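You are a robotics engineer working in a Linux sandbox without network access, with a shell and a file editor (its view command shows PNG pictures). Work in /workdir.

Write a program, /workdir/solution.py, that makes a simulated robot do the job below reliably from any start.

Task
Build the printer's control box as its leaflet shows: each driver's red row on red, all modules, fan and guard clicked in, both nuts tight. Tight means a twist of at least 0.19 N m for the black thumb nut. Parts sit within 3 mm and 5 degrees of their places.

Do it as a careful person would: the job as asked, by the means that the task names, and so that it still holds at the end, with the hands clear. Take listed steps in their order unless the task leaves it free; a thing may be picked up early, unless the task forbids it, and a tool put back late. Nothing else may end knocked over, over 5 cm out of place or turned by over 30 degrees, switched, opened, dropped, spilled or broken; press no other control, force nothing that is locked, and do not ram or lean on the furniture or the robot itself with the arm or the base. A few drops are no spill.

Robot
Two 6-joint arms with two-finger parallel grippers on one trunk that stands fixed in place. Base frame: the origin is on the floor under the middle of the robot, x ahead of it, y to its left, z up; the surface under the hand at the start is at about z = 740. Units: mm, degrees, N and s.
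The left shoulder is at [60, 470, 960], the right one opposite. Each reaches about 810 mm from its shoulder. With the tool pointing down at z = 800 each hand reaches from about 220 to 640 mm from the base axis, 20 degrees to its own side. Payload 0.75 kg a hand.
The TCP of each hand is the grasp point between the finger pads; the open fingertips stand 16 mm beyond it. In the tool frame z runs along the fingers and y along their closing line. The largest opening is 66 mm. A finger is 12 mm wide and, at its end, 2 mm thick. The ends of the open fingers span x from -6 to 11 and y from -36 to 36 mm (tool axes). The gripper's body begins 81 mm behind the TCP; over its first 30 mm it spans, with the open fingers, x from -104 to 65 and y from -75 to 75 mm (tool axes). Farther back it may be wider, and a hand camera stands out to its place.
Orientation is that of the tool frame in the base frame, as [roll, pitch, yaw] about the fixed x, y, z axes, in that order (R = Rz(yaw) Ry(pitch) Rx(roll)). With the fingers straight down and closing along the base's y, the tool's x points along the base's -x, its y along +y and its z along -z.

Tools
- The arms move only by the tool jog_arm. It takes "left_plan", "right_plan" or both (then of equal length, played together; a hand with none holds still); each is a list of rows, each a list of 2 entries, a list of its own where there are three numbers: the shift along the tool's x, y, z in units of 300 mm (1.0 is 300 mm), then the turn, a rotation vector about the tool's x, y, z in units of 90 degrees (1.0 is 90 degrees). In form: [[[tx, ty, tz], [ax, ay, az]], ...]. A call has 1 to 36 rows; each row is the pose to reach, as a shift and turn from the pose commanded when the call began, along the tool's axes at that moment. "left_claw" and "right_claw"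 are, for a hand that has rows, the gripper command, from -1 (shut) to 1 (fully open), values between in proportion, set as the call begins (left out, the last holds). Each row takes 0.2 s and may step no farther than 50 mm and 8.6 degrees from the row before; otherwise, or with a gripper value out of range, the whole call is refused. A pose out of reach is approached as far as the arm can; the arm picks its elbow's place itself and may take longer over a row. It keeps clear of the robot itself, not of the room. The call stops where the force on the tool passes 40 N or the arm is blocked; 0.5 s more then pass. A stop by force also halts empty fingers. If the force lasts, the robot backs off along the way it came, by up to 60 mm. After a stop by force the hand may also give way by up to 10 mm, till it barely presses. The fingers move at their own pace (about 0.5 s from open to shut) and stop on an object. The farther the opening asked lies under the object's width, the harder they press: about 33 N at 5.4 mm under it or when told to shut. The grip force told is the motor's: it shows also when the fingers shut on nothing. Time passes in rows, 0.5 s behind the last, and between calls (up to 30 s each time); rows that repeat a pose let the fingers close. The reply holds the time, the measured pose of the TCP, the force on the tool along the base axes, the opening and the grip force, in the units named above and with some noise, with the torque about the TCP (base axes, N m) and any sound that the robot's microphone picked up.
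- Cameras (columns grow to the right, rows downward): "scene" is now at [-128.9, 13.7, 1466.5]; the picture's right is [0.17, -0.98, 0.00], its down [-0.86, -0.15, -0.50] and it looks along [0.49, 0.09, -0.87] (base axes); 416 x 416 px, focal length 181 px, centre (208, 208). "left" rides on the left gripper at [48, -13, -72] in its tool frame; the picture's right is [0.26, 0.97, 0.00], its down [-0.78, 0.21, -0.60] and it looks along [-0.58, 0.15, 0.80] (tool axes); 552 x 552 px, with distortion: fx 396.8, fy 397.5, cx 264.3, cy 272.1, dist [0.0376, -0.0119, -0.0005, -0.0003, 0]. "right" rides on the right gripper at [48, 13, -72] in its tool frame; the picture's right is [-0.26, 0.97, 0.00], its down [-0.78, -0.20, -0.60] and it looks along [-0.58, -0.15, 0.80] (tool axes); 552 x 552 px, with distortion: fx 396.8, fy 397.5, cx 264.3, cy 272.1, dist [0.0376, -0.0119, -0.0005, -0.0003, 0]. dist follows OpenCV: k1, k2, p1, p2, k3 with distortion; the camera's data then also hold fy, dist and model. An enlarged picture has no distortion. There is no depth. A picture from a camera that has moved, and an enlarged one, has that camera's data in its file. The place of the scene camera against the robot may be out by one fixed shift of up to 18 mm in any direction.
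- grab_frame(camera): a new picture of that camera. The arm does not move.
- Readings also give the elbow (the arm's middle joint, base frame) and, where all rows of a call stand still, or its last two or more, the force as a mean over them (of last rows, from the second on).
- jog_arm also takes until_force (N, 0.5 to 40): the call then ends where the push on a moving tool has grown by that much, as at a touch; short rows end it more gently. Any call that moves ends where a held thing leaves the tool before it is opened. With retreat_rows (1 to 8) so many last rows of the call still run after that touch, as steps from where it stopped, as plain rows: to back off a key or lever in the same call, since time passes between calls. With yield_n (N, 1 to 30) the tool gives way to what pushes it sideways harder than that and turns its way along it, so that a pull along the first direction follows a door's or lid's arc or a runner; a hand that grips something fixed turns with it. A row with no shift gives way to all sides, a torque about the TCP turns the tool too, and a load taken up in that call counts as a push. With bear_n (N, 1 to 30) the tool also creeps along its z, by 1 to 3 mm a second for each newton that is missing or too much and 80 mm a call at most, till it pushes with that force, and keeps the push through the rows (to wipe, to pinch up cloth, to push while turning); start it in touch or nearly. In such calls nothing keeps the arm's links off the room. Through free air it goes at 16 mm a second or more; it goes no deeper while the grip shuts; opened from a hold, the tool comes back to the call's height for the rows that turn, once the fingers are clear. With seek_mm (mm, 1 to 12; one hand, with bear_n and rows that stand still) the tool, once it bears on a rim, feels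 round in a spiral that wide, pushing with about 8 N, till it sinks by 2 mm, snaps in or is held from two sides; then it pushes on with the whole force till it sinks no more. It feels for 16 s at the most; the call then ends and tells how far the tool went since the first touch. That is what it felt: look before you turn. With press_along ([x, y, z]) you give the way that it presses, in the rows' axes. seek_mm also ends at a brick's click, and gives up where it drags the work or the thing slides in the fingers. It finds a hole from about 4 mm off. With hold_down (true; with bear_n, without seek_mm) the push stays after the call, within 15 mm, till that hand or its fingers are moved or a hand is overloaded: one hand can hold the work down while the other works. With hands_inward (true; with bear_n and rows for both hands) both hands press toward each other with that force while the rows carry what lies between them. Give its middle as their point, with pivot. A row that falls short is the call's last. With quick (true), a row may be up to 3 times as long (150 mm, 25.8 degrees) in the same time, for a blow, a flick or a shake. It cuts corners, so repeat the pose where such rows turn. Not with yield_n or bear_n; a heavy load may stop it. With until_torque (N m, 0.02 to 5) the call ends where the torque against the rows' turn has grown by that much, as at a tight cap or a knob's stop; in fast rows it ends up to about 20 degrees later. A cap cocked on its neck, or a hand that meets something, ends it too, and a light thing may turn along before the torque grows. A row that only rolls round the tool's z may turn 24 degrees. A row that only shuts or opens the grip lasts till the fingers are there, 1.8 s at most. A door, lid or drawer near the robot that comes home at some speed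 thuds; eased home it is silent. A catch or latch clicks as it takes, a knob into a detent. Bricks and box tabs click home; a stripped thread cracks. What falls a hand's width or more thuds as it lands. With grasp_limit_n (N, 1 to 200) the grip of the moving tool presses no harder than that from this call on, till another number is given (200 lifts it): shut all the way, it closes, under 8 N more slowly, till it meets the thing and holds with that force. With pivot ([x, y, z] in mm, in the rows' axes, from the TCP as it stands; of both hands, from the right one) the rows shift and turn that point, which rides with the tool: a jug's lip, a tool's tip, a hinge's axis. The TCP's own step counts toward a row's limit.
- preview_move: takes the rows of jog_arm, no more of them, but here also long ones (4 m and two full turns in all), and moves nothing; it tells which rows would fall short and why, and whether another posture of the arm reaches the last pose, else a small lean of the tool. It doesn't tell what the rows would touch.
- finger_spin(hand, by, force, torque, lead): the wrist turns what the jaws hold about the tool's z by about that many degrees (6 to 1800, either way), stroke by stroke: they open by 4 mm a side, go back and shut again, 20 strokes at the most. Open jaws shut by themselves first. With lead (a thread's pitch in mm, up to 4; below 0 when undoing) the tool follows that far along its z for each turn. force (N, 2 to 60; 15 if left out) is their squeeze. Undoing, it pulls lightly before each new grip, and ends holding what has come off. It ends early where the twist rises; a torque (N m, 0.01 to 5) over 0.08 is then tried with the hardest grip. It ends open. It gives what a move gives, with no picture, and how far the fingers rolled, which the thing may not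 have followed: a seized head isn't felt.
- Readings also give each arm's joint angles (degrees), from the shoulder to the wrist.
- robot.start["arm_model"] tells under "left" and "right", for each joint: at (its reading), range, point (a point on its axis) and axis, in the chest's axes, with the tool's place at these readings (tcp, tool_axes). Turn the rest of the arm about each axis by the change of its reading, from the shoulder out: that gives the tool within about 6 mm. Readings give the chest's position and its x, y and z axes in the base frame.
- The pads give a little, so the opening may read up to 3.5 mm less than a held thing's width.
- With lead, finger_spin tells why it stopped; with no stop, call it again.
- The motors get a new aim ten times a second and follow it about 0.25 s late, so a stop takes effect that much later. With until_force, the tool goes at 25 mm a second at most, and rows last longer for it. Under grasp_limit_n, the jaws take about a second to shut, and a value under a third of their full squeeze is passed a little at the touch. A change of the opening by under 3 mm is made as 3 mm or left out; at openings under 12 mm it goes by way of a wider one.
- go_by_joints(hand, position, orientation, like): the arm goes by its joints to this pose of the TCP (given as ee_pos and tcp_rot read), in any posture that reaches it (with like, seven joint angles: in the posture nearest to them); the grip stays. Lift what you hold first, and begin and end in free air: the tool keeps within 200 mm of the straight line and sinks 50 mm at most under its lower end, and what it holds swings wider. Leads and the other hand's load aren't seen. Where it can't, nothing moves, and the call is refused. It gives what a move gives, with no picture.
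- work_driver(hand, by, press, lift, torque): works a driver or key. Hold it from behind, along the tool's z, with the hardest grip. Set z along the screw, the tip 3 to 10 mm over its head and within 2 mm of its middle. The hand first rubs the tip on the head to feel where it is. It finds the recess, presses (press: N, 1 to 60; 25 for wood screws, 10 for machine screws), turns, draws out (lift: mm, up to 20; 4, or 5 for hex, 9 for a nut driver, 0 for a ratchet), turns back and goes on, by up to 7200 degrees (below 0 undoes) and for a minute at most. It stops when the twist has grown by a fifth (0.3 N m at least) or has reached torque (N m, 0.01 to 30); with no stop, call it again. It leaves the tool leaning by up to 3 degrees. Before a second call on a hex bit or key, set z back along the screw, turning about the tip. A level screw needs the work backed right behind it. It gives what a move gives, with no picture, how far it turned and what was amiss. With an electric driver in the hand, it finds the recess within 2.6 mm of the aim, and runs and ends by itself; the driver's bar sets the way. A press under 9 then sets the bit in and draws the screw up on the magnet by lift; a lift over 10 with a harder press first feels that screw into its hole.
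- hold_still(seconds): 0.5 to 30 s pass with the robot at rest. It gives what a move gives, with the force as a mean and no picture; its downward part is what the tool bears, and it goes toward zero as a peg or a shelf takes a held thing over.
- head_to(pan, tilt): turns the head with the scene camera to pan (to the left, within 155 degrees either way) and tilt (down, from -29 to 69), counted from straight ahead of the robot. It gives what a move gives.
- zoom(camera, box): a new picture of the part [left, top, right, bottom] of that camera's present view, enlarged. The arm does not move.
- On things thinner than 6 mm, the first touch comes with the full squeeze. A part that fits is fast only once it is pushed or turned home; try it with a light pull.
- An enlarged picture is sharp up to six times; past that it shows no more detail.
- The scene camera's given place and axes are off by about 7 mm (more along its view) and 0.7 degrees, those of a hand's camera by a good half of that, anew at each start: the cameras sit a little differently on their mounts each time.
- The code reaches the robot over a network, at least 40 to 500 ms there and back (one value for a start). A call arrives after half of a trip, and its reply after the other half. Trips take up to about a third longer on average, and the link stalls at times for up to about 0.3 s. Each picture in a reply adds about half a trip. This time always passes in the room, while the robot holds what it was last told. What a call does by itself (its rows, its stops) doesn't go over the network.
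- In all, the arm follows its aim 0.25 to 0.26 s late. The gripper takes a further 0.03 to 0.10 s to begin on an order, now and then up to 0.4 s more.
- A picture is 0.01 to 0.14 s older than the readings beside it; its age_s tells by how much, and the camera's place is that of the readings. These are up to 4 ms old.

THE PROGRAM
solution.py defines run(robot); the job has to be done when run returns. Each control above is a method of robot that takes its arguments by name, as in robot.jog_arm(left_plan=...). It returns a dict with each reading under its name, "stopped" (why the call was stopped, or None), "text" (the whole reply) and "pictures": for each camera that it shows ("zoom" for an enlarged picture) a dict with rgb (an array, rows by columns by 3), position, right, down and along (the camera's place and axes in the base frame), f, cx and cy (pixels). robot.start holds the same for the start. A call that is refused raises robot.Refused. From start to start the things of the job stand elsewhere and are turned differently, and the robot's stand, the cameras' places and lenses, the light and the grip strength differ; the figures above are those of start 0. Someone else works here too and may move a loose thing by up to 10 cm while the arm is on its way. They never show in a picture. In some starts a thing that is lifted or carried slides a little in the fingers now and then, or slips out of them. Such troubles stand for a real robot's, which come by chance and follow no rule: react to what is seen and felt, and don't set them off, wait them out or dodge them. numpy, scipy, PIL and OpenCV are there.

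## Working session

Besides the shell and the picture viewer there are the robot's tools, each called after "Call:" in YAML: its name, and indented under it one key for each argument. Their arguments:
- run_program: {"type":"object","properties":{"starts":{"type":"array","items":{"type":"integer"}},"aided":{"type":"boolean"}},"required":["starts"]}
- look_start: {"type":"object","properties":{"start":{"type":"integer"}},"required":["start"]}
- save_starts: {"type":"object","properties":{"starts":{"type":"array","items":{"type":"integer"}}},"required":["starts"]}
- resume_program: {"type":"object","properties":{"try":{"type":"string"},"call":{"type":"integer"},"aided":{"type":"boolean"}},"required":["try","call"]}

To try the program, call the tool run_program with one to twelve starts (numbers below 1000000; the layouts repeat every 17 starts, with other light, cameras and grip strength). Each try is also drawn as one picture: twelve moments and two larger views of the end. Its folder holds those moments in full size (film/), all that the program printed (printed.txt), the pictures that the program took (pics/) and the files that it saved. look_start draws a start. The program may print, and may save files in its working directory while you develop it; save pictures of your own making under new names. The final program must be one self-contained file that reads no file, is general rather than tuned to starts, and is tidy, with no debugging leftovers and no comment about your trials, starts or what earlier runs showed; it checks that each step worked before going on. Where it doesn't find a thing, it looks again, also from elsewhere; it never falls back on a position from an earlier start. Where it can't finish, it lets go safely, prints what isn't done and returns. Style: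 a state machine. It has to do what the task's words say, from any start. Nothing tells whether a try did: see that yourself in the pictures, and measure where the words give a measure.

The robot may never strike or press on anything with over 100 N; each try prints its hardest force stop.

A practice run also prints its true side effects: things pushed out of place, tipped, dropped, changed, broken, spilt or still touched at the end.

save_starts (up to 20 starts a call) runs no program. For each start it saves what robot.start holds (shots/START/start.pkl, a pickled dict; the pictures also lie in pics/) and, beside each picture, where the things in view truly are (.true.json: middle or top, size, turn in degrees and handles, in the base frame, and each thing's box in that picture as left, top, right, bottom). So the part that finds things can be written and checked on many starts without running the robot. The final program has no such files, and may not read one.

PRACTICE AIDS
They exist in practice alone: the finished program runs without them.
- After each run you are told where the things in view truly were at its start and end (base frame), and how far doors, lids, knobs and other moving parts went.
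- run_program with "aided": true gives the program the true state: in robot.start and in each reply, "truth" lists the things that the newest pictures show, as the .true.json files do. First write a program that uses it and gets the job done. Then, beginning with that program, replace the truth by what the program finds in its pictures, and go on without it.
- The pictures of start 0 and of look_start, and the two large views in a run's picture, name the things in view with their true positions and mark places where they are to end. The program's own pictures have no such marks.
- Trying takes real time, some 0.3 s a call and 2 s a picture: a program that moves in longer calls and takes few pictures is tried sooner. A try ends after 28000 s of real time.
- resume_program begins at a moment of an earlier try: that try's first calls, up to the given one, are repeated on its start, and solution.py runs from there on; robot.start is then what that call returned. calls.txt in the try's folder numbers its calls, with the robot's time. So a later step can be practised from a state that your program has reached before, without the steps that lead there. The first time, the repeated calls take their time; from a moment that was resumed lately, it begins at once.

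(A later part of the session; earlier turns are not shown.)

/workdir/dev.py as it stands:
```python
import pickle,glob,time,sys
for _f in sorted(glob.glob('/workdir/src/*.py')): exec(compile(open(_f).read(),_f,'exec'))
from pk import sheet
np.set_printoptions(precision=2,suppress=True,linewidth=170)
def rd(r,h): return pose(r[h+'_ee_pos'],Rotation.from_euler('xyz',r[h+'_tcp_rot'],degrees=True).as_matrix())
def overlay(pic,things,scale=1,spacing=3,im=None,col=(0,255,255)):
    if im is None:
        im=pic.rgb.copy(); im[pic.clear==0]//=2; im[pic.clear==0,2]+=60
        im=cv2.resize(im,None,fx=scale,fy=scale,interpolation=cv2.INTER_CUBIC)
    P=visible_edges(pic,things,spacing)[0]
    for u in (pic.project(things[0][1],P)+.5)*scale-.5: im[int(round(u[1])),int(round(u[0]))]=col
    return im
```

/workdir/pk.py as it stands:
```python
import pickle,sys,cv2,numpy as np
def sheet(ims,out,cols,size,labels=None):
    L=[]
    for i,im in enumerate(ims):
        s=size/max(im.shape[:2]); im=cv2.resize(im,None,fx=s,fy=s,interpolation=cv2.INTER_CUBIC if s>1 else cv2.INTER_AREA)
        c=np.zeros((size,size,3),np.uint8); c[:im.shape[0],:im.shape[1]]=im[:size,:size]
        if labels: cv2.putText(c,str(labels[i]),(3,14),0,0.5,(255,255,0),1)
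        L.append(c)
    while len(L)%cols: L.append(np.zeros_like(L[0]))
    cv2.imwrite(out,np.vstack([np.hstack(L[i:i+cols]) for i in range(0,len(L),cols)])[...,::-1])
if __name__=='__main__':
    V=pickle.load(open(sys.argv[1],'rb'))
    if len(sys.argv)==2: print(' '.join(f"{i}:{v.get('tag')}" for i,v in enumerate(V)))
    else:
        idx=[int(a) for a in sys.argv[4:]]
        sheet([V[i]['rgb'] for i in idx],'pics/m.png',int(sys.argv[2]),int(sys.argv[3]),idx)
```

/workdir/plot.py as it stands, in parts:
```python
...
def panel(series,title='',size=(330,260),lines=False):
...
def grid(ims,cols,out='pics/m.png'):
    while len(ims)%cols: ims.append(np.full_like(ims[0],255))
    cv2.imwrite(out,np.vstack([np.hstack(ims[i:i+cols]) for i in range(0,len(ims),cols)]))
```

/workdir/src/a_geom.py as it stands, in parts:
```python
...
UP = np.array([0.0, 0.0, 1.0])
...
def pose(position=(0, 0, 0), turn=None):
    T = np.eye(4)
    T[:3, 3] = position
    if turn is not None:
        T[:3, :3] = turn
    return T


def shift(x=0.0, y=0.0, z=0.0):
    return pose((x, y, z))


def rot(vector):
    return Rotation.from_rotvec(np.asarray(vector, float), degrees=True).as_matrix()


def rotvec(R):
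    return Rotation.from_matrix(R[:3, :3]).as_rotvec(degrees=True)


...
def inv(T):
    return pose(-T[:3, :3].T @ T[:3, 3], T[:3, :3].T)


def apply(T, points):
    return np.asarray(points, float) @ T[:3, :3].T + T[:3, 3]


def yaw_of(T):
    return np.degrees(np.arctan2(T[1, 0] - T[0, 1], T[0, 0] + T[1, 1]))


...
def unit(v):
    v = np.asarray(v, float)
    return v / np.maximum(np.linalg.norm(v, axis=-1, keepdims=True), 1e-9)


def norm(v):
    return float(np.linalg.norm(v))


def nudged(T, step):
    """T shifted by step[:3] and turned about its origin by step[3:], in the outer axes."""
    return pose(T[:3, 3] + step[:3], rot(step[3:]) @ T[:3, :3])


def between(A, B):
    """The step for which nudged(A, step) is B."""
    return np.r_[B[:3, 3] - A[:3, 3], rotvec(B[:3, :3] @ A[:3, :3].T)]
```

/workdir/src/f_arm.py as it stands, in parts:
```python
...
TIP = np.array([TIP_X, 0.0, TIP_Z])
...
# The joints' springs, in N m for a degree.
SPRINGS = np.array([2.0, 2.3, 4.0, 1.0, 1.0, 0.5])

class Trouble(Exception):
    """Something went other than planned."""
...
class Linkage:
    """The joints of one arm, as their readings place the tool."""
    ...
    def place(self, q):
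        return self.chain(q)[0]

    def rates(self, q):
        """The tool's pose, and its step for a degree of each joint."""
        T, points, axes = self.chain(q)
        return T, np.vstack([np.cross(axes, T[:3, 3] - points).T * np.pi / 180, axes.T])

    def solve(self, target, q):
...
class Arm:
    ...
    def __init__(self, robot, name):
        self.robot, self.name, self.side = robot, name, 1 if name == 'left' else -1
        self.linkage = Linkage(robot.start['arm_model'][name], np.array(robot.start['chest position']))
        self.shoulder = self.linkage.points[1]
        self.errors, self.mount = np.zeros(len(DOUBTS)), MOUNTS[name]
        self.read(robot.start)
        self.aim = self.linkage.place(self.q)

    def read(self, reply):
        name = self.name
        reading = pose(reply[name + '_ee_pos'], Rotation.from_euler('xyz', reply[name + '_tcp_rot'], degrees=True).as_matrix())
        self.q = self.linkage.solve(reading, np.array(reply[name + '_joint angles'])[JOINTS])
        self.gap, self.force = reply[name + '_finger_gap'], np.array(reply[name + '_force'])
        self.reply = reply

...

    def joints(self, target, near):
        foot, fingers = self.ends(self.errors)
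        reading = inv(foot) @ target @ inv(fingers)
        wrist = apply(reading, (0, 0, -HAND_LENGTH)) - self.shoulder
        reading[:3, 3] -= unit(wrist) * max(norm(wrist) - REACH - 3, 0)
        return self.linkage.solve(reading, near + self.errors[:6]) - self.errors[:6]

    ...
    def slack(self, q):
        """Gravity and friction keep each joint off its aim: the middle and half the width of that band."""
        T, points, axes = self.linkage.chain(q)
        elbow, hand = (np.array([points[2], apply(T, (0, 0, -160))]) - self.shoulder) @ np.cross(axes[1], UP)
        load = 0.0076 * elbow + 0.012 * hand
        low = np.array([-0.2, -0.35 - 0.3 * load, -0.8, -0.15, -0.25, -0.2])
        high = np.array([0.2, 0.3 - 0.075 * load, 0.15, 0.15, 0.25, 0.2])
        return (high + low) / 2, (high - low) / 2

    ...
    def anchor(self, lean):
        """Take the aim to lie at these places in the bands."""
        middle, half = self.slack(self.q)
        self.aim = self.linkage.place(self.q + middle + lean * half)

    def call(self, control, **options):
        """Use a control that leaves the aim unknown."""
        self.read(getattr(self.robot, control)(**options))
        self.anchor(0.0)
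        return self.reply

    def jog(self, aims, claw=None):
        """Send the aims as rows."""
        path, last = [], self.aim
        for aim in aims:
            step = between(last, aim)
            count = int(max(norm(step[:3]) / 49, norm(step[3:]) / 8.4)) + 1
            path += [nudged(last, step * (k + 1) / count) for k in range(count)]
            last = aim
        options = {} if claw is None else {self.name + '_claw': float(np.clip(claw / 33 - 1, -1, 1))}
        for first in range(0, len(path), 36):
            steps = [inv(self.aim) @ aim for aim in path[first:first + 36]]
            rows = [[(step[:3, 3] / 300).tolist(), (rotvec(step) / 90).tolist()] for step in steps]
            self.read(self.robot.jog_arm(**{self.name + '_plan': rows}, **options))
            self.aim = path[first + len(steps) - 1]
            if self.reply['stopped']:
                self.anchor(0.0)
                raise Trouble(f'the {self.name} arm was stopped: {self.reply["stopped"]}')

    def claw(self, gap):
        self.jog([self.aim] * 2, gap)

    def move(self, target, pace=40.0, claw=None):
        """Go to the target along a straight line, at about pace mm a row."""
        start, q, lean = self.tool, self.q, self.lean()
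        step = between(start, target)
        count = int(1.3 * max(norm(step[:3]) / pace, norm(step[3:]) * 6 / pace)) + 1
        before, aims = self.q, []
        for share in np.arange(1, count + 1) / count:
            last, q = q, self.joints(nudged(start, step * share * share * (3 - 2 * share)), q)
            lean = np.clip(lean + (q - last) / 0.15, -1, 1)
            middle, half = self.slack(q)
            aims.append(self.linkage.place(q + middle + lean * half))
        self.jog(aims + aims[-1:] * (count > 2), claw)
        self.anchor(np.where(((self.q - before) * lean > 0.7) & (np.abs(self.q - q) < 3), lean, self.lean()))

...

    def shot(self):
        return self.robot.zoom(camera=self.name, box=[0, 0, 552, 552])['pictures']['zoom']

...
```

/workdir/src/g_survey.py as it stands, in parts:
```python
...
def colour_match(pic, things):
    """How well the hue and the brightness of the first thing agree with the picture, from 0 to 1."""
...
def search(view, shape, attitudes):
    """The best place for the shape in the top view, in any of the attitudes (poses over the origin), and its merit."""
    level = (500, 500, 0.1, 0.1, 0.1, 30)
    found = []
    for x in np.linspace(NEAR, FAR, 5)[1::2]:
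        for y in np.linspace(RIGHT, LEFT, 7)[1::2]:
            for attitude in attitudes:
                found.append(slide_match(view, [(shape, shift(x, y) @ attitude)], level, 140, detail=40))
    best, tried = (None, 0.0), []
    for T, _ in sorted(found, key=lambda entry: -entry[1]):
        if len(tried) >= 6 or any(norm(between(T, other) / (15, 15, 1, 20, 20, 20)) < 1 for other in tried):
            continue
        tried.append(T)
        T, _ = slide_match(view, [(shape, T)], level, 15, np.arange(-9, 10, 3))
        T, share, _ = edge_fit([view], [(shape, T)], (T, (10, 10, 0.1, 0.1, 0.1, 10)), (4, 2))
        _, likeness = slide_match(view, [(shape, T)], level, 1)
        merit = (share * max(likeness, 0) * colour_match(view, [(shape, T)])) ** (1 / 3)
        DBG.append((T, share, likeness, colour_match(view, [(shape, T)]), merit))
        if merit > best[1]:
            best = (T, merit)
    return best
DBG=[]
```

```bash
cd /workdir && cat > k9.py <<'EOF'
exec(open('dev.py').read())
import plot
st=pickle.load(open('shots/4/start.pkl','rb'))
L=Linkage(st['arm_model']['left'],np.array(st['chest position']))
LOG=pickle.load(open('runs/019_start4/log.pkl','rb'))
D=[];Tq=[];tags=[]
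for tag,aim,q,w,tool in LOG:
    qa=L.solve(aim,q); T,J=L.rates(q)
    tau=-(np.degrees(J[:3].T@w[:3])/1000+J[3:].T@w[3:])
    D.append(qa-q);Tq.append(tau);tags.append(tag)
D=np.array(D);Tq=np.array(Tq)
n=tags.index('start',1)
for a,b in((0,n),(n,len(tags))):
    for j in range(6):
        p=np.polyfit(D[a:b,j],Tq[a:b,j],1); print(j,p,'res',np.std(Tq[a:b,j]-np.polyval(p,D[a:b,j])).round(3),'range',D[a:b,j].min().round(2),D[a:b,j].max().round(2))
T0=LOG[0][4]; b=np.arctan2(150-470,240); R=rot((0,0,np.degrees(b)))
for i in range(n):
    tag,aim,q,w,tool=LOG[i]
    print(tag[:2],(aim[:3,3]-LOG[0][1][:3,3])@R,(apply(tool,TIP)-apply(T0,TIP))@R,'d',D[i],'F',w[:3]@R)
EOF
python k9.py; cat plot.py
```

```text
0 [ 1.87 -0.24] res 0.252 range -0.36 0.73
1 [3.21 3.56] res 1.477 range -2.42 1.57
2 [5.29 0.68] res 1.067 range -0.68 0.52
3 [ 0.54 -0.04] res 0.105 range -0.22 0.32
4 [ 1.81 -0.1 ] res 1.029 range -1.73 0.3
5 [-0.05  0.02] res 0.044 range -0.26 0.5
0 [ 1.99 -0.15] res 0.326 range -0.35 0.54
1 [2.89 4.1 ] res 1.553 range -2.86 1.45
2 [ 7.03 -0.3 ] res 1.062 range -0.5 0.74
3 [0.33 0.05] res 0.079 range -0.4 0.16
4 [1.89 0.12] res 1.165 range -1.55 0.46
5 [-0.14  0.01] res 0.046 range -0.55 0.21
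st [0. 0. 0.] [0. 0. 0.] d [-0.03 -0.17  0.15  0.15 -0.25  0.14] F [ 2.56 -0.92  4.4 ]
fr [ 1.5 -0.   0. ] [-0.71 -0.02 -1.34] d [-0.03 -0.16 -0.24  0.13 -0.07  0.16] F [-3.88  0.16  3.5 ]
fr [ 3. -0.  0.] [-0.33 -0.08 -2.6 ] d [-0.04 -0.28 -0.35  0.12 -0.03  0.06] F [-10.78  -0.04   2.  ]
fr [ 4.5 -0.   0. ] [ 0.83  0.04 -3.48] d [-0.02 -0.4  -0.35  0.11 -0.01  0.08] F [-11.66   0.12   2.4 ]
fr [ 6. -0.  0.] [ 1.18  0.17 -2.99] d [-0.01 -0.18 -0.64  0.1   0.05  0.1 ] F [-10.76  -0.18   3.1 ]
fr [ 4.5 -0.   0. ] [ 1.32  0.19 -2.99] d [-0.   -0.4  -0.23  0.12 -0.14  0.09] F [-5.02 -0.36  2.5 ]
fr [ 3. -0.  0.] [ 1.09  0.22 -3.28] d [ 0.   -0.61  0.09  0.12 -0.25  0.09] F [ 4.8 -0.6  3.5]
fr [ 1.5 -0.   0. ] [-0.12  0.19 -4.32] d [ 0.   -0.89  0.34  0.13 -0.41 -0.02] F [ 5.58 -0.06  1.7 ]
fr [0. 0. 0.] [-2.01  0.52 -5.58] d [ 0.06 -1.07  0.32  0.11 -0.32  0.05] F [ 6.54 -0.78  2.  ]
fr [-1.5  0.   0. ] [-4.67  0.43 -7.08] d [ 0.05 -1.28  0.3   0.09 -0.38  0.06] F [ 6.78 -0.46 -0.4 ]
fr [-3.  0.  0.] [-6.35  0.37 -8.23] d [ 0.05 -1.48  0.34  0.09 -0.33  0.06] F [ 7.2 -0.4 -1.3]
fr [-4.5  0.   0. ] [-7.45  0.28 -9.  ] d [ 0.04 -1.69  0.52  0.08 -0.4   0.05] F [ 9.02 -0.64 -1.3 ]
fr [-6.  0.  0.] [-10.57   0.39 -10.49] d [ 0.07 -1.85  0.38  0.06 -0.4   0.1 ] F [ 9.44 -0.08 -2.  ]
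fr [-4.5  0.   0. ] [-10.74   0.5  -10.39] d [ 0.08 -1.62 -0.03  0.05 -0.22  0.13] F [ 5.42  0.06 -4.  ]
fr [-3.  0.  0.] [-10.43   0.53 -10.21] d [ 0.09 -1.39 -0.42  0.04  0.04  0.15] F [-4.72  0.04 -3.8 ]
fr [-1.5  0.   0. ] [-7.46  0.54 -8.72] d [ 0.08 -1.2  -0.32  0.06  0.06  0.12] F [-8.3 -0.9 -1.6]
fr [0. 0. 0.] [-7.02  0.59 -8.55] d [ 0.08 -0.99 -0.68  0.05  0.3   0.14] F [-6.34 -0.12 -0.9 ]
fr [-0.   1.5  0. ] [-6.59  0.67 -7.85] d [-0.12 -0.95 -0.56  0.08  0.15 -0.09] F [-5.68 -0.74 -0.3 ]
fr [-0.  3.  0.] [-6.19  2.18 -7.75] d [-0.11 -0.99 -0.46  0.1   0.09 -0.2 ] F [-4.78 -0.54 -1.3 ]
fr [-0.   4.5  0. ] [-5.69  4.46 -7.57] d [ 0.01 -0.98 -0.41  0.1   0.13  0.03] F [-6.58 -0.94 -1.2 ]
fr [-0.  6.  0.] [-5.76  6.06 -7.34] d [ 0.03 -1.   -0.33  0.11 -0.04  0.04] F [-7.18 -1.24 -0.4 ]
fr [-0.   4.5  0. ] [-5.43  5.96 -7.17] d [ 0.23 -0.97 -0.33  0.09  0.03  0.26] F [-2.54  0.78 -2.  ]
fr [-0.  3.  0.] [-5.49  5.05 -7.07] d [ 0.31 -0.94 -0.35  0.07  0.02  0.34] F [-3.46  0.22  0.9 ]
fr [-0.   1.5  0. ] [-5.    3.39 -7.18] d [ 0.28 -1.01 -0.25  0.08 -0.01  0.21] F [-0.98  0.36 -0.2 ]
fr [0. 0. 0.] [-4.78  1.7  -6.99] d [ 0.24 -1.01 -0.2   0.08 -0.06  0.17] F [-1.42  0.44  0.4 ]
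fr [ 0.  -1.5  0. ] [-4.87  0.09 -7.  ] d [ 0.22 -0.99 -0.23  0.07 -0.05  0.15] F [-1.64  0.48 -0.1 ]
fr [ 0. -3.  0.] [-4.83 -1.   -6.9 ] d [ 0.27 -0.98 -0.23  0.06 -0.06  0.21] F [ 2.   1.  -0.1]
fr [ 0.  -4.5  0. ] [-4.83 -2.32 -7.21] d [ 0.29 -1.02 -0.24  0.05 -0.02  0.24] F [2.08 0.94 0.  ]
fr [ 0. -6.  0.] [-4.62 -3.53 -6.92] d [ 0.32 -1.   -0.19  0.04 -0.08  0.27] F [-2.02  0.64 -0.6 ]
fr [ 0.  -4.5  0. ] [-4.57 -3.45 -6.92] d [ 0.12 -1.01 -0.17  0.06 -0.09  0.06] F [-0.5  0.   0.5]
fr [ 0. -3.  0.] [-4.55 -3.1  -6.92] d [-0.05 -1.01 -0.16  0.08 -0.09 -0.12] F [ 0.76 -0.82  1.1 ]
fr [ 0.  -1.5  0. ] [-4.61 -2.36 -7.11] d [-0.15 -1.04 -0.17  0.09 -0.05 -0.23] F [ 0.48 -0.36 -0.7 ]
fr [0. 0. 0.] [-4.6  -0.57 -7.03] d [-0.1  -0.98 -0.25  0.1   0.08 -0.18] F [ 1.64 -0.48 -0.2 ]
fr [0. 0. 3.] [-5.75 -0.26 -6.82] d [-0.05 -1.41 -0.22  0.06  0.07 -0.11] F [-2.28 -0.04 -3.  ]
fr [0. 0. 6.] [-7.49 -0.23 -6.31] d [-0.05 -1.71 -0.34  0.03  0.09 -0.08] F [-1.46 -0.78 -4.4 ]
fr [0. 0. 9.] [-8.19  0.14 -5.73] d [ 0.01 -2.09 -0.29  0.01  0.12 -0.  ] F [-0.48 -0.14 -5.7 ]
fr [ 0.  0. 12.] [-9.47 -0.04 -5.02] d [-0.02 -2.42 -0.3  -0.02  0.06 -0.02] F [ 0.08 -1.06 -8.  ]
fr [ 0.  0. 15.] [-9.18 -0.04 -1.76] d [-0.02 -2.35 -0.36 -0.01  0.15 -0.02] F [ 0.56  1.08 -7.4 ]
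fr [ 0.  0. 18.] [-9.37  0.27  0.96] d [ 0.02 -2.39 -0.35 -0.02  0.08  0.12] F [-0.74 -0.32 -8.3 ]
fr [ 0.  0. 15.] [-8.64  0.37  1.33] d [ 0.03 -2.   -0.18  0.01 -0.39  0.09] F [-0.08 -1.94 -4.7 ]
fr [ 0.  0. 12.] [-6.96  0.53  1.39] d [ 0.05 -1.56 -0.15  0.05 -0.35 -0.01] F [ 1.6 -0.7 -2.7]
fr [0. 0. 9.] [-5.11  0.44  1.35] d [ 0.03 -1.16 -0.08  0.08 -0.32 -0.05] F [ 2.08 -0.56  0.3 ]
fr [0. 0. 6.] [-3.45  0.43  1.23] d [ 0.09 -0.8   0.02 -0.04 -0.39  0.09] F [1.2 0.6 1.3]
fr [0. 0. 3.] [-2.05  0.28  0.92] d [ 0.06 -0.42  0.06 -0.01 -0.39  0.05] F [-2.34 -0.12  3.1 ]
fr [0. 0. 0.] [-0.99  0.22 -1.45] d [ 0.06 -0.33  0.06  0.   -0.19  0.04] F [ 0.96 -1.22  4.6 ]
pr [ 0.  0. -4.] [-1.14  0.42 -5.1 ] d [ 0.04 -0.32  0.13  0.17 -0.37 -0.21] F [-0.54 -0.22  4.2 ]
pr [ 0.  0. -8.] [-0.79  0.34 -8.52] d [ 0.03 -0.25  0.15  0.17 -0.36 -0.12] F [ 0.02 -0.14  4.3 ]
pr [  0.   0. -12.] [ -1.14   0.25 -12.39] d [ 0.03 -0.24  0.17  0.16 -0.5  -0.02] F [-0.92 -1.06  4.7 ]
pr [  0.   0. -16.] [ -1.15   0.52 -16.2 ] d [ 0.08 -0.18  0.1   0.16 -0.39  0.03] F [-0.06 -0.58  3.9 ]
pr [  0.   0. -20.] [ -0.89   0.35 -20.39] d [ 0.07 -0.24  0.17  0.18 -0.39 -0.1 ] F [-0.06 -0.58  4.  ]
pr [  0.   0. -24.] [ -1.34   0.45 -24.55] d [ 0.09 -0.26  0.16  0.18 -0.46 -0.07] F [-1.72 -0.96  4.4 ]
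pr [  0.   0. -28.] [ -1.51   0.23 -28.74] d [ 0.07 -0.28  0.14  0.17 -0.43  0.01] F [-2.44 -0.42  5.7 ]
pr [  0.   0. -32.] [ -1.32   0.31 -29.84] d [ 0.08  0.11  0.19  0.2  -0.87 -0.02] F [-2.54  0.28 15.8 ]
pr [  0.   0. -36.] [ -1.23   0.36 -29.96] d [ 0.09  0.72  0.09  0.25 -1.27 -0.17] F [-6.6  0.7 23.4]
pr [  0.   0. -40.] [ -1.13   0.29 -30.08] d [ 0.08  1.32  0.    0.3  -1.68 -0.23] F [-5.88  1.16 32.6 ]
si [ -1.5   0.  -40. ] [ -1.18   0.33 -30.01] d [ 0.09  1.2   0.27  0.31 -1.73 -0.23] F [-6.24  0.68 30.8 ]
si [ -3.   0. -40.] [ -1.18   0.33 -29.98] d [ 0.09  1.17  0.36  0.32 -1.49 -0.23] F [-1.88  0.16 28.9 ]
si [ -4.5   0.  -40. ] [ -1.26   0.19 -29.95] d [ 0.13  1.14  0.44  0.15 -1.24 -0.04] F [-0.1  0.2 27.5]
si [ -3.   0. -40.] [ -1.26   0.19 -29.95] d [ 0.13  1.31  0.06  0.13 -1.04 -0.02] F [-8.42 -0.56 28.  ]
si [ -1.5   0.  -40. ] [ -1.26   0.19 -29.95] d [ 0.13  1.49 -0.31  0.12 -0.84 -0.  ] F [-13.54   1.28  29.2 ]
si [  0.   0. -40.] [ -1.25   0.3  -30.01] d [ 0.14  1.57 -0.5   0.1  -0.93  0.02] F [-23.64   0.48  28.4 ]
si [ -0.    1.5 -40. ] [ -1.28   0.32 -29.98] d [-0.07  1.53 -0.41  0.13 -1.08 -0.22] F [-18.98  -0.14  30.8 ]
si [ -0.   3. -40.] [ -1.26   0.47 -29.99] d [-0.2   1.53 -0.4  -0.02 -1.07 -0.23] F [-16.16  -1.88  30.9 ]
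si [ -0.    4.5 -40. ] [ -1.36   0.46 -30.  ] d [-0.36  1.54 -0.43 -0.17 -1.05 -0.26] F [-15.6  -2.8  31. ]
si [ -0.   3. -40.] [ -1.28   0.4  -30.  ] d [-0.15  1.52 -0.41 -0.2  -1.07 -0.04] F [-16.86  -1.98  31.5 ]
si [ -0.    1.5 -40. ] [ -1.19   0.35 -30.  ] d [ 0.06  1.52 -0.39 -0.22 -1.09  0.18] F [-14.22   0.54  30.8 ]
si [  0.   0. -40.] [ -1.24   0.33 -29.99] d [ 0.21  1.52 -0.4  -0.07 -1.09  0.22] F [-14.    1.   30.9]
si [  0.   -1.5 -40. ] [ -1.14   0.34 -29.99] d [ 0.37  1.52 -0.38  0.09 -1.11  0.25] F [-15.46   1.22  31.1 ]
si [  0.  -3. -40.] [ -1.12   0.21 -29.99] d [ 0.56  1.52 -0.38  0.06 -1.11  0.46] F [-12.1   2.2  31.9]
si [  0.   -4.5 -40. ] [ -1.1    0.27 -29.98] d [ 0.73  1.52 -0.38  0.21 -1.12  0.5 ] F [-14.06   3.92  31.3 ]
si [  0.  -3. -40.] [ -1.16   0.19 -29.98] d [ 0.5   1.52 -0.39  0.24 -1.11  0.26] F [-12.34   2.38  31.2 ]
si [  0.   -1.5 -40. ] [ -1.18   0.33 -29.98] d [ 0.3   1.52 -0.39  0.26 -1.1   0.05] F [-13.22   0.54  28.4 ]
si [  0.   0. -40.] [ -1.18   0.33 -29.98] d [ 0.09  1.52 -0.39  0.29 -1.09 -0.19] F [-17.   -0.5  28.6]
li [  0.   0. -36.] [ -1.3    0.34 -29.86] d [ 0.15  0.92 -0.3   0.07 -0.69  0.06] F [-13.42  -0.06  20.3 ]
li [  0.   0. -32.] [ -1.36   0.26 -29.76] d [ 0.14  0.36 -0.3   0.02 -0.13  0.11] F [-6.68 -0.24 10.7 ]
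li [  0.   0. -28.] [ -1.45   0.21 -29.64] d [ 0.13 -0.23 -0.22 -0.02  0.29  0.15] F [-5.46 -0.78  4.8 ]
li [  0.   0. -24.] [ -3.33   0.32 -29.48] d [ 0.15 -0.83 -0.13 -0.06  0.2   0.19] F [-1.9 -0.7  0.1]
li [  0.   0. -20.] [ -5.85   0.41 -29.11] d [ 0.16 -1.32 -0.22 -0.1   0.17  0.24] F [ 0.62  0.16 -2.6 ]
li [  0.   0. -16.] [ -8.46   0.43 -28.62] d [ 0.17 -1.83 -0.23 -0.14 -0.01  0.37] F [ 0.9 -0.3 -6.3]
li [  0.   0. -12.] [-10.24   0.67 -28.27] d [ 0.14 -2.36 -0.25 -0.01  0.04  0.14] F [-1.06  0.92 -7.3 ]
li [ 0.  0. -8.] [ -9.32   0.44 -23.15] d [ 0.16 -2.18 -0.26 -0.16  0.08  0.27] F [ 5.04  0.22 -8.3 ]
li [ 0.  0. -4.] [ -9.45   0.6  -20.06] d [ 0.17 -2.27 -0.35 -0.17  0.25  0.19] F [ 4.5  0.  -8.3]
li [0. 0. 0.] [ -9.28   0.54 -15.77] d [ 0.09 -2.21 -0.36 -0.    0.21 -0.01] F [ 4.12 -0.84 -7.4 ]
li [0. 0. 4.] [ -9.61   0.49 -12.25] d [ 0.08 -2.26 -0.41 -0.01  0.2  -0.02] F [ 2.62  0.66 -7.8 ]
li [0. 0. 8.] [-9.66  0.75 -7.76] d [ 0.11 -2.15 -0.47 -0.01  0.15  0.11] F [ 2.58  0.94 -7.6 ]
li [ 0.  0. 12.] [-10.31   0.31  -4.91] d [ 0.04 -2.3  -0.51 -0.02  0.15 -0.06] F [-0.88  0.66 -8.5 ]
import cv2,numpy as np
def panel(series,title='',size=(330,260),lines=False):
    W,H=size; im=np.full((H,W,3),255,np.uint8)
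    X=np.concatenate([np.ravel(s[0]) for s in series]);Y=np.concatenate([np.ravel(s[1]) for s in series])
    x0,x1,y0,y1=X.min(),X.max(),Y.min(),Y.max(); x1+=1e-6;y1+=1e-6
    fx=lambda x:(35+(np.asarray(x)-x0)/(x1-x0)*(W-45)).astype(int); fy=lambda y:(H-20-(np.asarray(y)-y0)/(y1-y0)*(H-40)).astype(int)
    def ticks(a,b):
        s=10**np.floor(np.log10((b-a)/3)); s*=[m for m in(1,2,5,10) if (b-a)/(s*m)<7][0]; return np.arange(np.ceil(a/s),np.floor(b/s)+1)*s
    for t in ticks(x0,x1): cv2.line(im,(int(fx(t)),15),(int(fx(t)),H-18),(215,)*3); cv2.putText(im,'%g'%round(t,4),(int(fx(t))-8,H-5),0,.35,(0,0,0))
    for t in ticks(y0,y1): cv2.line(im,(33,int(fy(t))),(W-5,int(fy(t))),(215,)*3); cv2.putText(im,'%g'%round(t,4),(1,int(fy(t))+3),0,.35,(0,0,0))
    C=[(0,0,220),(220,0,0),(0,150,0),(0,140,255),(180,0,180),(120,120,0),(0,0,0),(120,120,120)]
    for k,s in enumerate(series):
        p=np.c_[fx(s[0]),fy(s[1])]
        if lines: cv2.polylines(im,[p.astype(np.int32)],False,C[k%8])
        for u in p: cv2.circle(im,(int(u[0]),int(u[1])),2,C[k%8],-1)
    cv2.putText(im,title,(40,11),0,.4,(0,0,0)); return im
def grid(ims,cols,out='pics/m.png'):
    while len(ims)%cols: ims.append(np.full_like(ims[0],255))
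    cv2.imwrite(out,np.vstack([np.hstack(ims[i:i+cols]) for i in range(0,len(ims),cols)]))
```

```bash
cd /workdir && cat > k9.py <<'EOF'
exec(open('dev.py').read())
st=pickle.load(open('shots/4/start.pkl','rb'))
L=Linkage(st['arm_model']['left'],np.array(st['chest position']))
LOG=pickle.load(open('runs/019_start4/log.pkl','rb'))
rows=[]
for tag,aim,q,w,tool in LOG:
    qa=L.solve(aim,q); T,J=L.rates(q)
    rows.append((tag,qa-q,np.degrees(J[:3])/1000,J[3:],w))
tags=[r[0] for r in rows]; n=tags.index('start',1)
for name,sel in (('all6',[0,1,2,3,4,5]),('first3',[0,1,2])):
  for a,b in((0,n),(n,len(tags))):
    A=[];y=[]
    for tag,d,Jv,Jw,w in rows[a:b]:
        P=np.linalg.pinv(Jv[:,sel].T)
        A.append(np.c_[-P*d[sel],np.eye(3)]); y.append(w[:3])
    A=np.vstack(A);y=np.concatenate(y); x=np.linalg.lstsq(A,y,rcond=None)[0]
    print(name,x,'res',(A@x-y).reshape(-1,3).std(0))
import plot
ims=[]
for a,b in((0,n),(n,len(tags))):
  for j in (1,2,4):
    S=[]
    for t in ('free','press','side','lift'):
        R=[r for r in rows[a:b] if r[0]==t]
        S.append(([r[1][j] for r in R],[-(r[2].T@r[4][:3])[j] if j<4 else -(r[3].T@r[4][3:])[j] for r in R]))
    ims.append(plot.panel(S,'j%d'%j))
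plot.grid(ims,3)
EOF
python k9.py
```

```text
all6 [    1.75     3.14     7.39     1.88     2.79 -3062.43    -1.08     0.56     9.13] res [1.68 2.02 3.04]
all6 [   2.48    3.09    7.7     0.07    2.23 6899.33   -3.28    6.72   10.26] res [1.27 2.7  2.76]
first3 [ 1.89  3.17  3.82 -2.81  3.   10.87] res [1.6  2.04 3.94]
first3 [ 1.96  2.98  4.4  -3.77  8.25 11.  ] res [1.37 2.82 3.19]
```

View /workdir/pics/m.png

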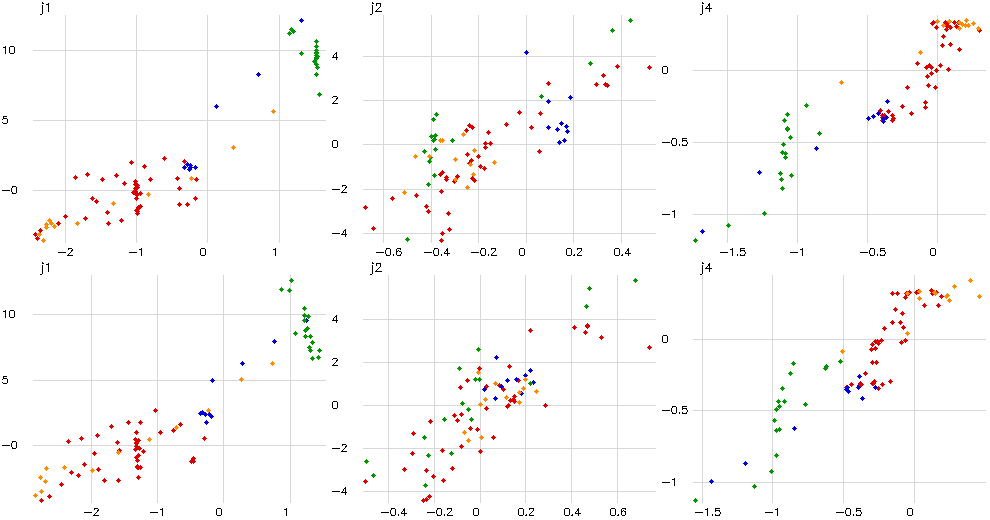

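```bash
cd /workdir
python - <<'EOF'
s=open('src/f_arm.py').read()
a=s.index("    def call(self, control"); b=s.index("    def shot(self):")
new='''    def call(self, control, **options):
        """Use a control that leaves the aim unknown."""
        self.read(getattr(self.robot, control)(**options))
        self.anchor(0.0)
        return self.reply

    def jog(self, aims, claw=None):
        """Send the aims as rows."""
        path, last = [], self.aim
        for aim in aims:
            step = between(last, aim)
            count = int(max(norm(step[:3]) / 49, norm(step[3:]) / 8.4)) + 1
            path += [nudged(last, step * (k + 1) / count) for k in range(count)]
            last = aim
        options = {} if claw is None else {self.name + '_claw': float(np.clip(claw / 33 - 1, -1, 1))}
        for first in range(0, len(path), 36):
            steps = [inv(self.aim) @ aim for aim in path[first:first + 36]]
            rows = [[(step[:3, 3] / 300).tolist(), (rotvec(step) / 90).tolist()] for step in steps]
            self.read(self.robot.jog_arm(**{self.name + '_plan': rows}, **options))
            self.aim = path[first + len(steps) - 1]
            if self.reply['stopped']:
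                self.aim = self.linkage.place(self.q)
                raise Trouble(f'the {self.name} arm was {self.reply["stopped"]}')

    def claw(self, gap):
        self.jog([self.aim] * 2, gap)

    def move(self, *targets, pace=40.0, claw=None, free=True):
        """Go through the targets along straight lines, at about pace mm a row; free means that nothing is touched."""
        start, q, lean, aims = self.tool, self.q, self.lean(), []
        for target in targets:
            step, before = between(start, target), q
            count = int(1.3 * max(norm(step[:3]) / pace, norm(step[3:]) * 6 / pace)) + 2
            for share in np.arange(1, count + 1) / count:
                last, q = q, self.joints(nudged(start, step * share * share * (3 - 2 * share)), q)
                lean = np.clip(lean + (q - last) / 0.15, -1, 1)
                middle, half = self.slack(q)
                aims.append(self.linkage.place(q + middle + lean * half))
            aims.append(aims[-1])
            start = target
        self.jog(aims, claw)
        if free:
            self.anchor(np.where((self.q - before) * lean > 0.7, lean, self.lean()))

    def slide(self, step, pace=6.0):
        """Shift the aim without a turn: joints that keep their direction then follow it exactly."""
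        count = int(norm(step) / pace) + 1
        self.jog([shift(*step * min(k / count, 1)) @ self.aim for k in range(1, count + 2)])

    def slant(self, target, height):
        """A pose over the target, from which no joint has to turn back on the way down."""
        out = unit((target[:3, 3] - self.shoulder) * (1, 1, 0))
        return shift(*height * (UP - 0.2 * out + 0.2 * self.side * np.cross(UP, out))) @ target

    def miss(self, target, point):
        return apply(target, point) - apply(self.tool, point)

    def close_in(self, target, point):
        """Come down the slant till a point of the tool is where the target has it.  Gives the miss sideways."""
        for share in (0.6, 0.65, 1.0):
            self.slide(share * self.miss(target, point))
        return norm(self.miss(target, point)[:2])

    def bear(self, force, point):
        """Tighten the joints' springs so that a point of the tool, if held back, pushes down harder by this force."""
        T, J = self.linkage.rates(self.q)
        sink = J[2] + np.radians(np.cross(J[3:].T, T[:3, :3] @ point)[:, 2])
        step = between(self.aim, self.linkage.place(self.linkage.solve(self.aim, self.q) - force * np.degrees(sink) / 1000 / SPRINGS))
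        self.jog([nudged(self.aim, step * share) for share in (0.5, 1, 1, 1)])

    def rest(self):
        """Take all strain out of the joints, so that the hand stays put when it lets go."""
        step = between(self.aim, self.linkage.place(self.q + self.slack(self.q)[0]))
        self.jog([nudged(self.aim, step * share) for share in (0.5, 1)])

'''
s=s[:a]+new+s[b:]
s=s.replace("SPRINGS = np.array([2.0, 2.3, 4.0, 1.0, 1.0, 0.5])","SPRINGS = np.array([2.0, 6.0, 10.0, 0.8, 1.8, 0.5])")
s=s.replace("""    def joints(self, target, near):""","""    pose = tool

    def joints(self, target, near):""")
s=s.replace("""        low = np.array([-0.2, -0.35 - 0.3 * load, -0.8, -0.15, -0.25, -0.2])
        high = np.array([0.2, 0.3 - 0.075 * load, 0.15, 0.15, 0.25, 0.2])""","""        low = np.array([-0.2, -0.35 - 0.3 * load, -0.75, -0.15, -0.25, -0.2])
        high = np.array([0.2, 0.3 - 0.075 * load, 0.15, 0.15, 0.25, 0.2])""")
open('src/f_arm.py','w').write(s)
s=open('src/g_survey.py').read()
s=s.replace("        DBG.append((T, share, likeness, colour_match(view, [(shape, T)]), merit))\n","").replace("DBG=[]\n","").replace("DBG=[]","")
open('src/g_survey.py','w').write(s)
EOF
tail -n 5 src/g_survey.py; cat > t1.py <<'EOF'
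exec(open('dev.py').read())
F=pickle.load(open('found.pkl','rb')); print(type(F), list(F.keys())[:3] if isinstance(F,dict) else len(F))
for s in F:
    print(s,' '.join('%s(%.0f,%.0f,%.0f)'%(k,T[0,3],T[1,3],yaw_of(T)) for k,T in F[s].items()))
EOF
python t1.py
```

```text
        _, likeness = slide_match(view, [(shape, T)], level, 1)
        merit = (share * max(likeness, 0) * colour_match(view, [(shape, T)])) ** (1 / 3)
        if merit > best[1]:
            best = (T, merit)
    return best
<class 'dict'> [0, 1, 2]Traceback (most recent call last):
  File "/workdir/t1.py", line 4, in <module>
    print(s,' '.join('%s(%.0f,%.0f,%.0f)'%(k,T[0,3],T[1,3],yaw_of(T)) for k,T in F[s].items()))
                                                                                 ^^^^^^^^^^
AttributeError: 'list' object has no attribute 'items'
```

```bash
cd /workdir && cat > t1.py <<'EOF'
exec(open('dev.py').read())
F=pickle.load(open('found.pkl','rb')); print([ (type(e),len(e)) for e in F[0]][:2])
for s in F:
    print(s,' '.join('%s(%.0f,%.0f,%.0f)'%(e[0][:4],e[-1][0,3],e[-1][1,3],yaw_of(e[-1])) if not isinstance(e[-1],float) else str(e) for e in F[s]))
EOF
python t1.py 2>&1 | cut -c1-250; cat s1.py
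```

```text
[(<class 'tuple'>, 2), (<class 'tuple'>, 2)]
0 vent(642,307,-86) main(477,348,-94) stee(494,73,-88) hold(458,-158,-69) stri(627,-76,105) cool(670,136,1) fan (630,22,13) nut(605,-172,-4) nut(634,-223,-3)
1 vent(676,309,-99) main(397,329,-121) stee(476,80,-81) hold(446,-156,-59) stri(622,-61,78) cool(615,142,-2) fan (620,80,5) nut(609,-237,-3) nut(629,-151,3)
2 vent(635,308,-90) main(456,356,-95) stee(460,83,-89) hold(474,-167,-81) stri(640,-42,89) cool(638,155,1) fan (606,82,4) nut(672,-200,-4) nut(606,-166,-4)
3 vent(705,310,-99) main(367,321,-87) stee(458,67,-101) hold(395,-165,-81) stri(583,-67,93) cool(632,138,61) fan (622,37,66) nut(541,-266,4) nut(613,-152,3)
4 vent(669,349,-72) main(422,316,-89) stee(461,80,-95) hold(467,-178,-100) stri(610,-56,106) cool(645,127,67) fan (602,40,2) nut(603,-159,3) nut(610,-221,-3)
5 vent(648,313,-90) main(462,333,-91) stee(480,76,-97) hold(491,-140,-88) stri(621,-56,107) cool(614,136,70) fan (619,47,18) nut(671,-149,3) nut(611,-196,-4)
6 vent(691,337,-75) main(503,365,-93) stee(453,82,-97) hold(452,-193,-64) stri(621,-79,80) cool(580,146,-13) fan (589,39,81) nut(597,-245,-3) nut(640,-180,-4)
7 vent(690,355,-87) main(433,371,-104) stee(484,74,-94) hold(432,-161,-111) stri(631,-37,69) cool(565,224,73) fan (618,132,35) nut(641,-240,4) nut(649,-138,2)
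8 vent(659,321,-90) main(444,326,-107) stee(506,80,-85) hold(364,-144,-84) stri(652,-65,62) cool(628,176,80) fan (657,84,61) nut(687,-158,3) nut(509,-232,-3)
9 vent(640,322,-90) main(467,326,-104) stee(470,102,-89) hold(426,-179,-58) stri(580,-20,87) cool(682,133,83) fan (597,89,-4) nut(564,-173,-4) nut(651,-141,-5)
10 vent(638,305,-90) main(387,327,-61) stee(480,62,-93) hold(449,-189,-72) stri(611,-74,101) cool(625,104,31) fan (645,32,2) nut(628,-233,-3) nut(696,-132,-5)
11 vent(661,329,-89) main(368,302,-108) stee(489,63,-94) hold(466,-199,-114) stri(691,-91,66) cool(663,156,12) fan (659,62,59) nut(597,-127,-5) nut(630,-181,-4)
12 vent(667,319,-84) main(426,348,-103) stee(484,58,-91) hold(435,-168,-98) stri(565,-141,92) cool(609,151,-13) fan (636,69,16) nut(635,-201,3) nut(628,-52,5)
13 vent(638,309,-90) main(372,291,-94) stee(483,62,-82) hold(458,-176,-115) stri(641,-66,96) cool(614,113,99) fan (622,29,70) nut(678,-173,3) nut(612,-164,3)
14 vent(633,313,-90) main(407,342,-112) stee(479,78,-94) hold(425,-167,-59) stri(640,-66,68) cool(627,153,19) fan (635,47,15) nut(574,-210,3) nut(564,-149,-4)
15 vent(676,381,-102) main(393,344,-69) stee(484,105,-97) hold(442,-130,-111) stri(636,-58,91) cool(680,217,68) fan (652,56,84) nut(618,-225,-3) nut(583,-118,-5)
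16 vent(663,363,-78) main(449,333,-73) stee(464,64,-91) hold(501,-197,-87) stri(623,-52,91) cool(643,173,-19) fan (596,51,80) nut(614,-183,-4) nut(640,-270,4)
exec(open('dev.py').read())
K=[('vented hood',hood_shape(),740,range(-135,-44,15)),('main board',board_shape(),755.6,range(-135,-44,15)),('steel base plate',plate_shape(),740,range(-135,-44,15)),
('holder',holder_shape(),740,range(-135,-44,15)),('strip',strip_shape(),740,range(0,180,15)),('cooling fan',fan_shape(),740,range(0,90,15)),('fan guard',guard_shape(),740,range(0,90,15)),('nut',nut_shape(),740,[0]),('nut',nut_shape(),740,[0])]
ims=[];R={}
for s in map(int,sys.argv[1:]):
    f=sorted(glob.glob(f'runs/00[67]_start{s}/survey.pkl'))[-1]; P,TR=pickle.load(open(f,'rb'))
    t0=time.time(); V=top_view([Picture(p,camera_pose(p)) for p in P[1:]]); im=V.rgb.copy(); txt=''
    for n,S,z,yaws in K:
        DBG.clear(); T,m=search(V,S,[flat(0,0,z,a) for a in yaws])
        other=max([d[4] for d in DBG if norm((d[0]-T)[:2,3])>20]+[0]); b=[d for d in DBG if d[4]==m][0]
        txt+=' %s %.2f(%.1f %.1f %.1f)/%.2f'%(n.split()[-1],m,*b[1:4],other)
        overlay(V,[(S,T)],im=im,spacing=2); [V.hide(T,c,1) for c in S.corners()]; R.setdefault(s,[]).append((n,T))
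    print(s,txt,'%.1fs'%(time.time()-t0)); ims.append(im[120:760,:])
cv2.imwrite('pics/m.png',np.vstack([np.hstack(ims[i:i+2]) for i in range(0,min(4,len(ims))//2*2,2)])[...,::-1])
pickle.dump(R,open('found.pkl','wb'))
```

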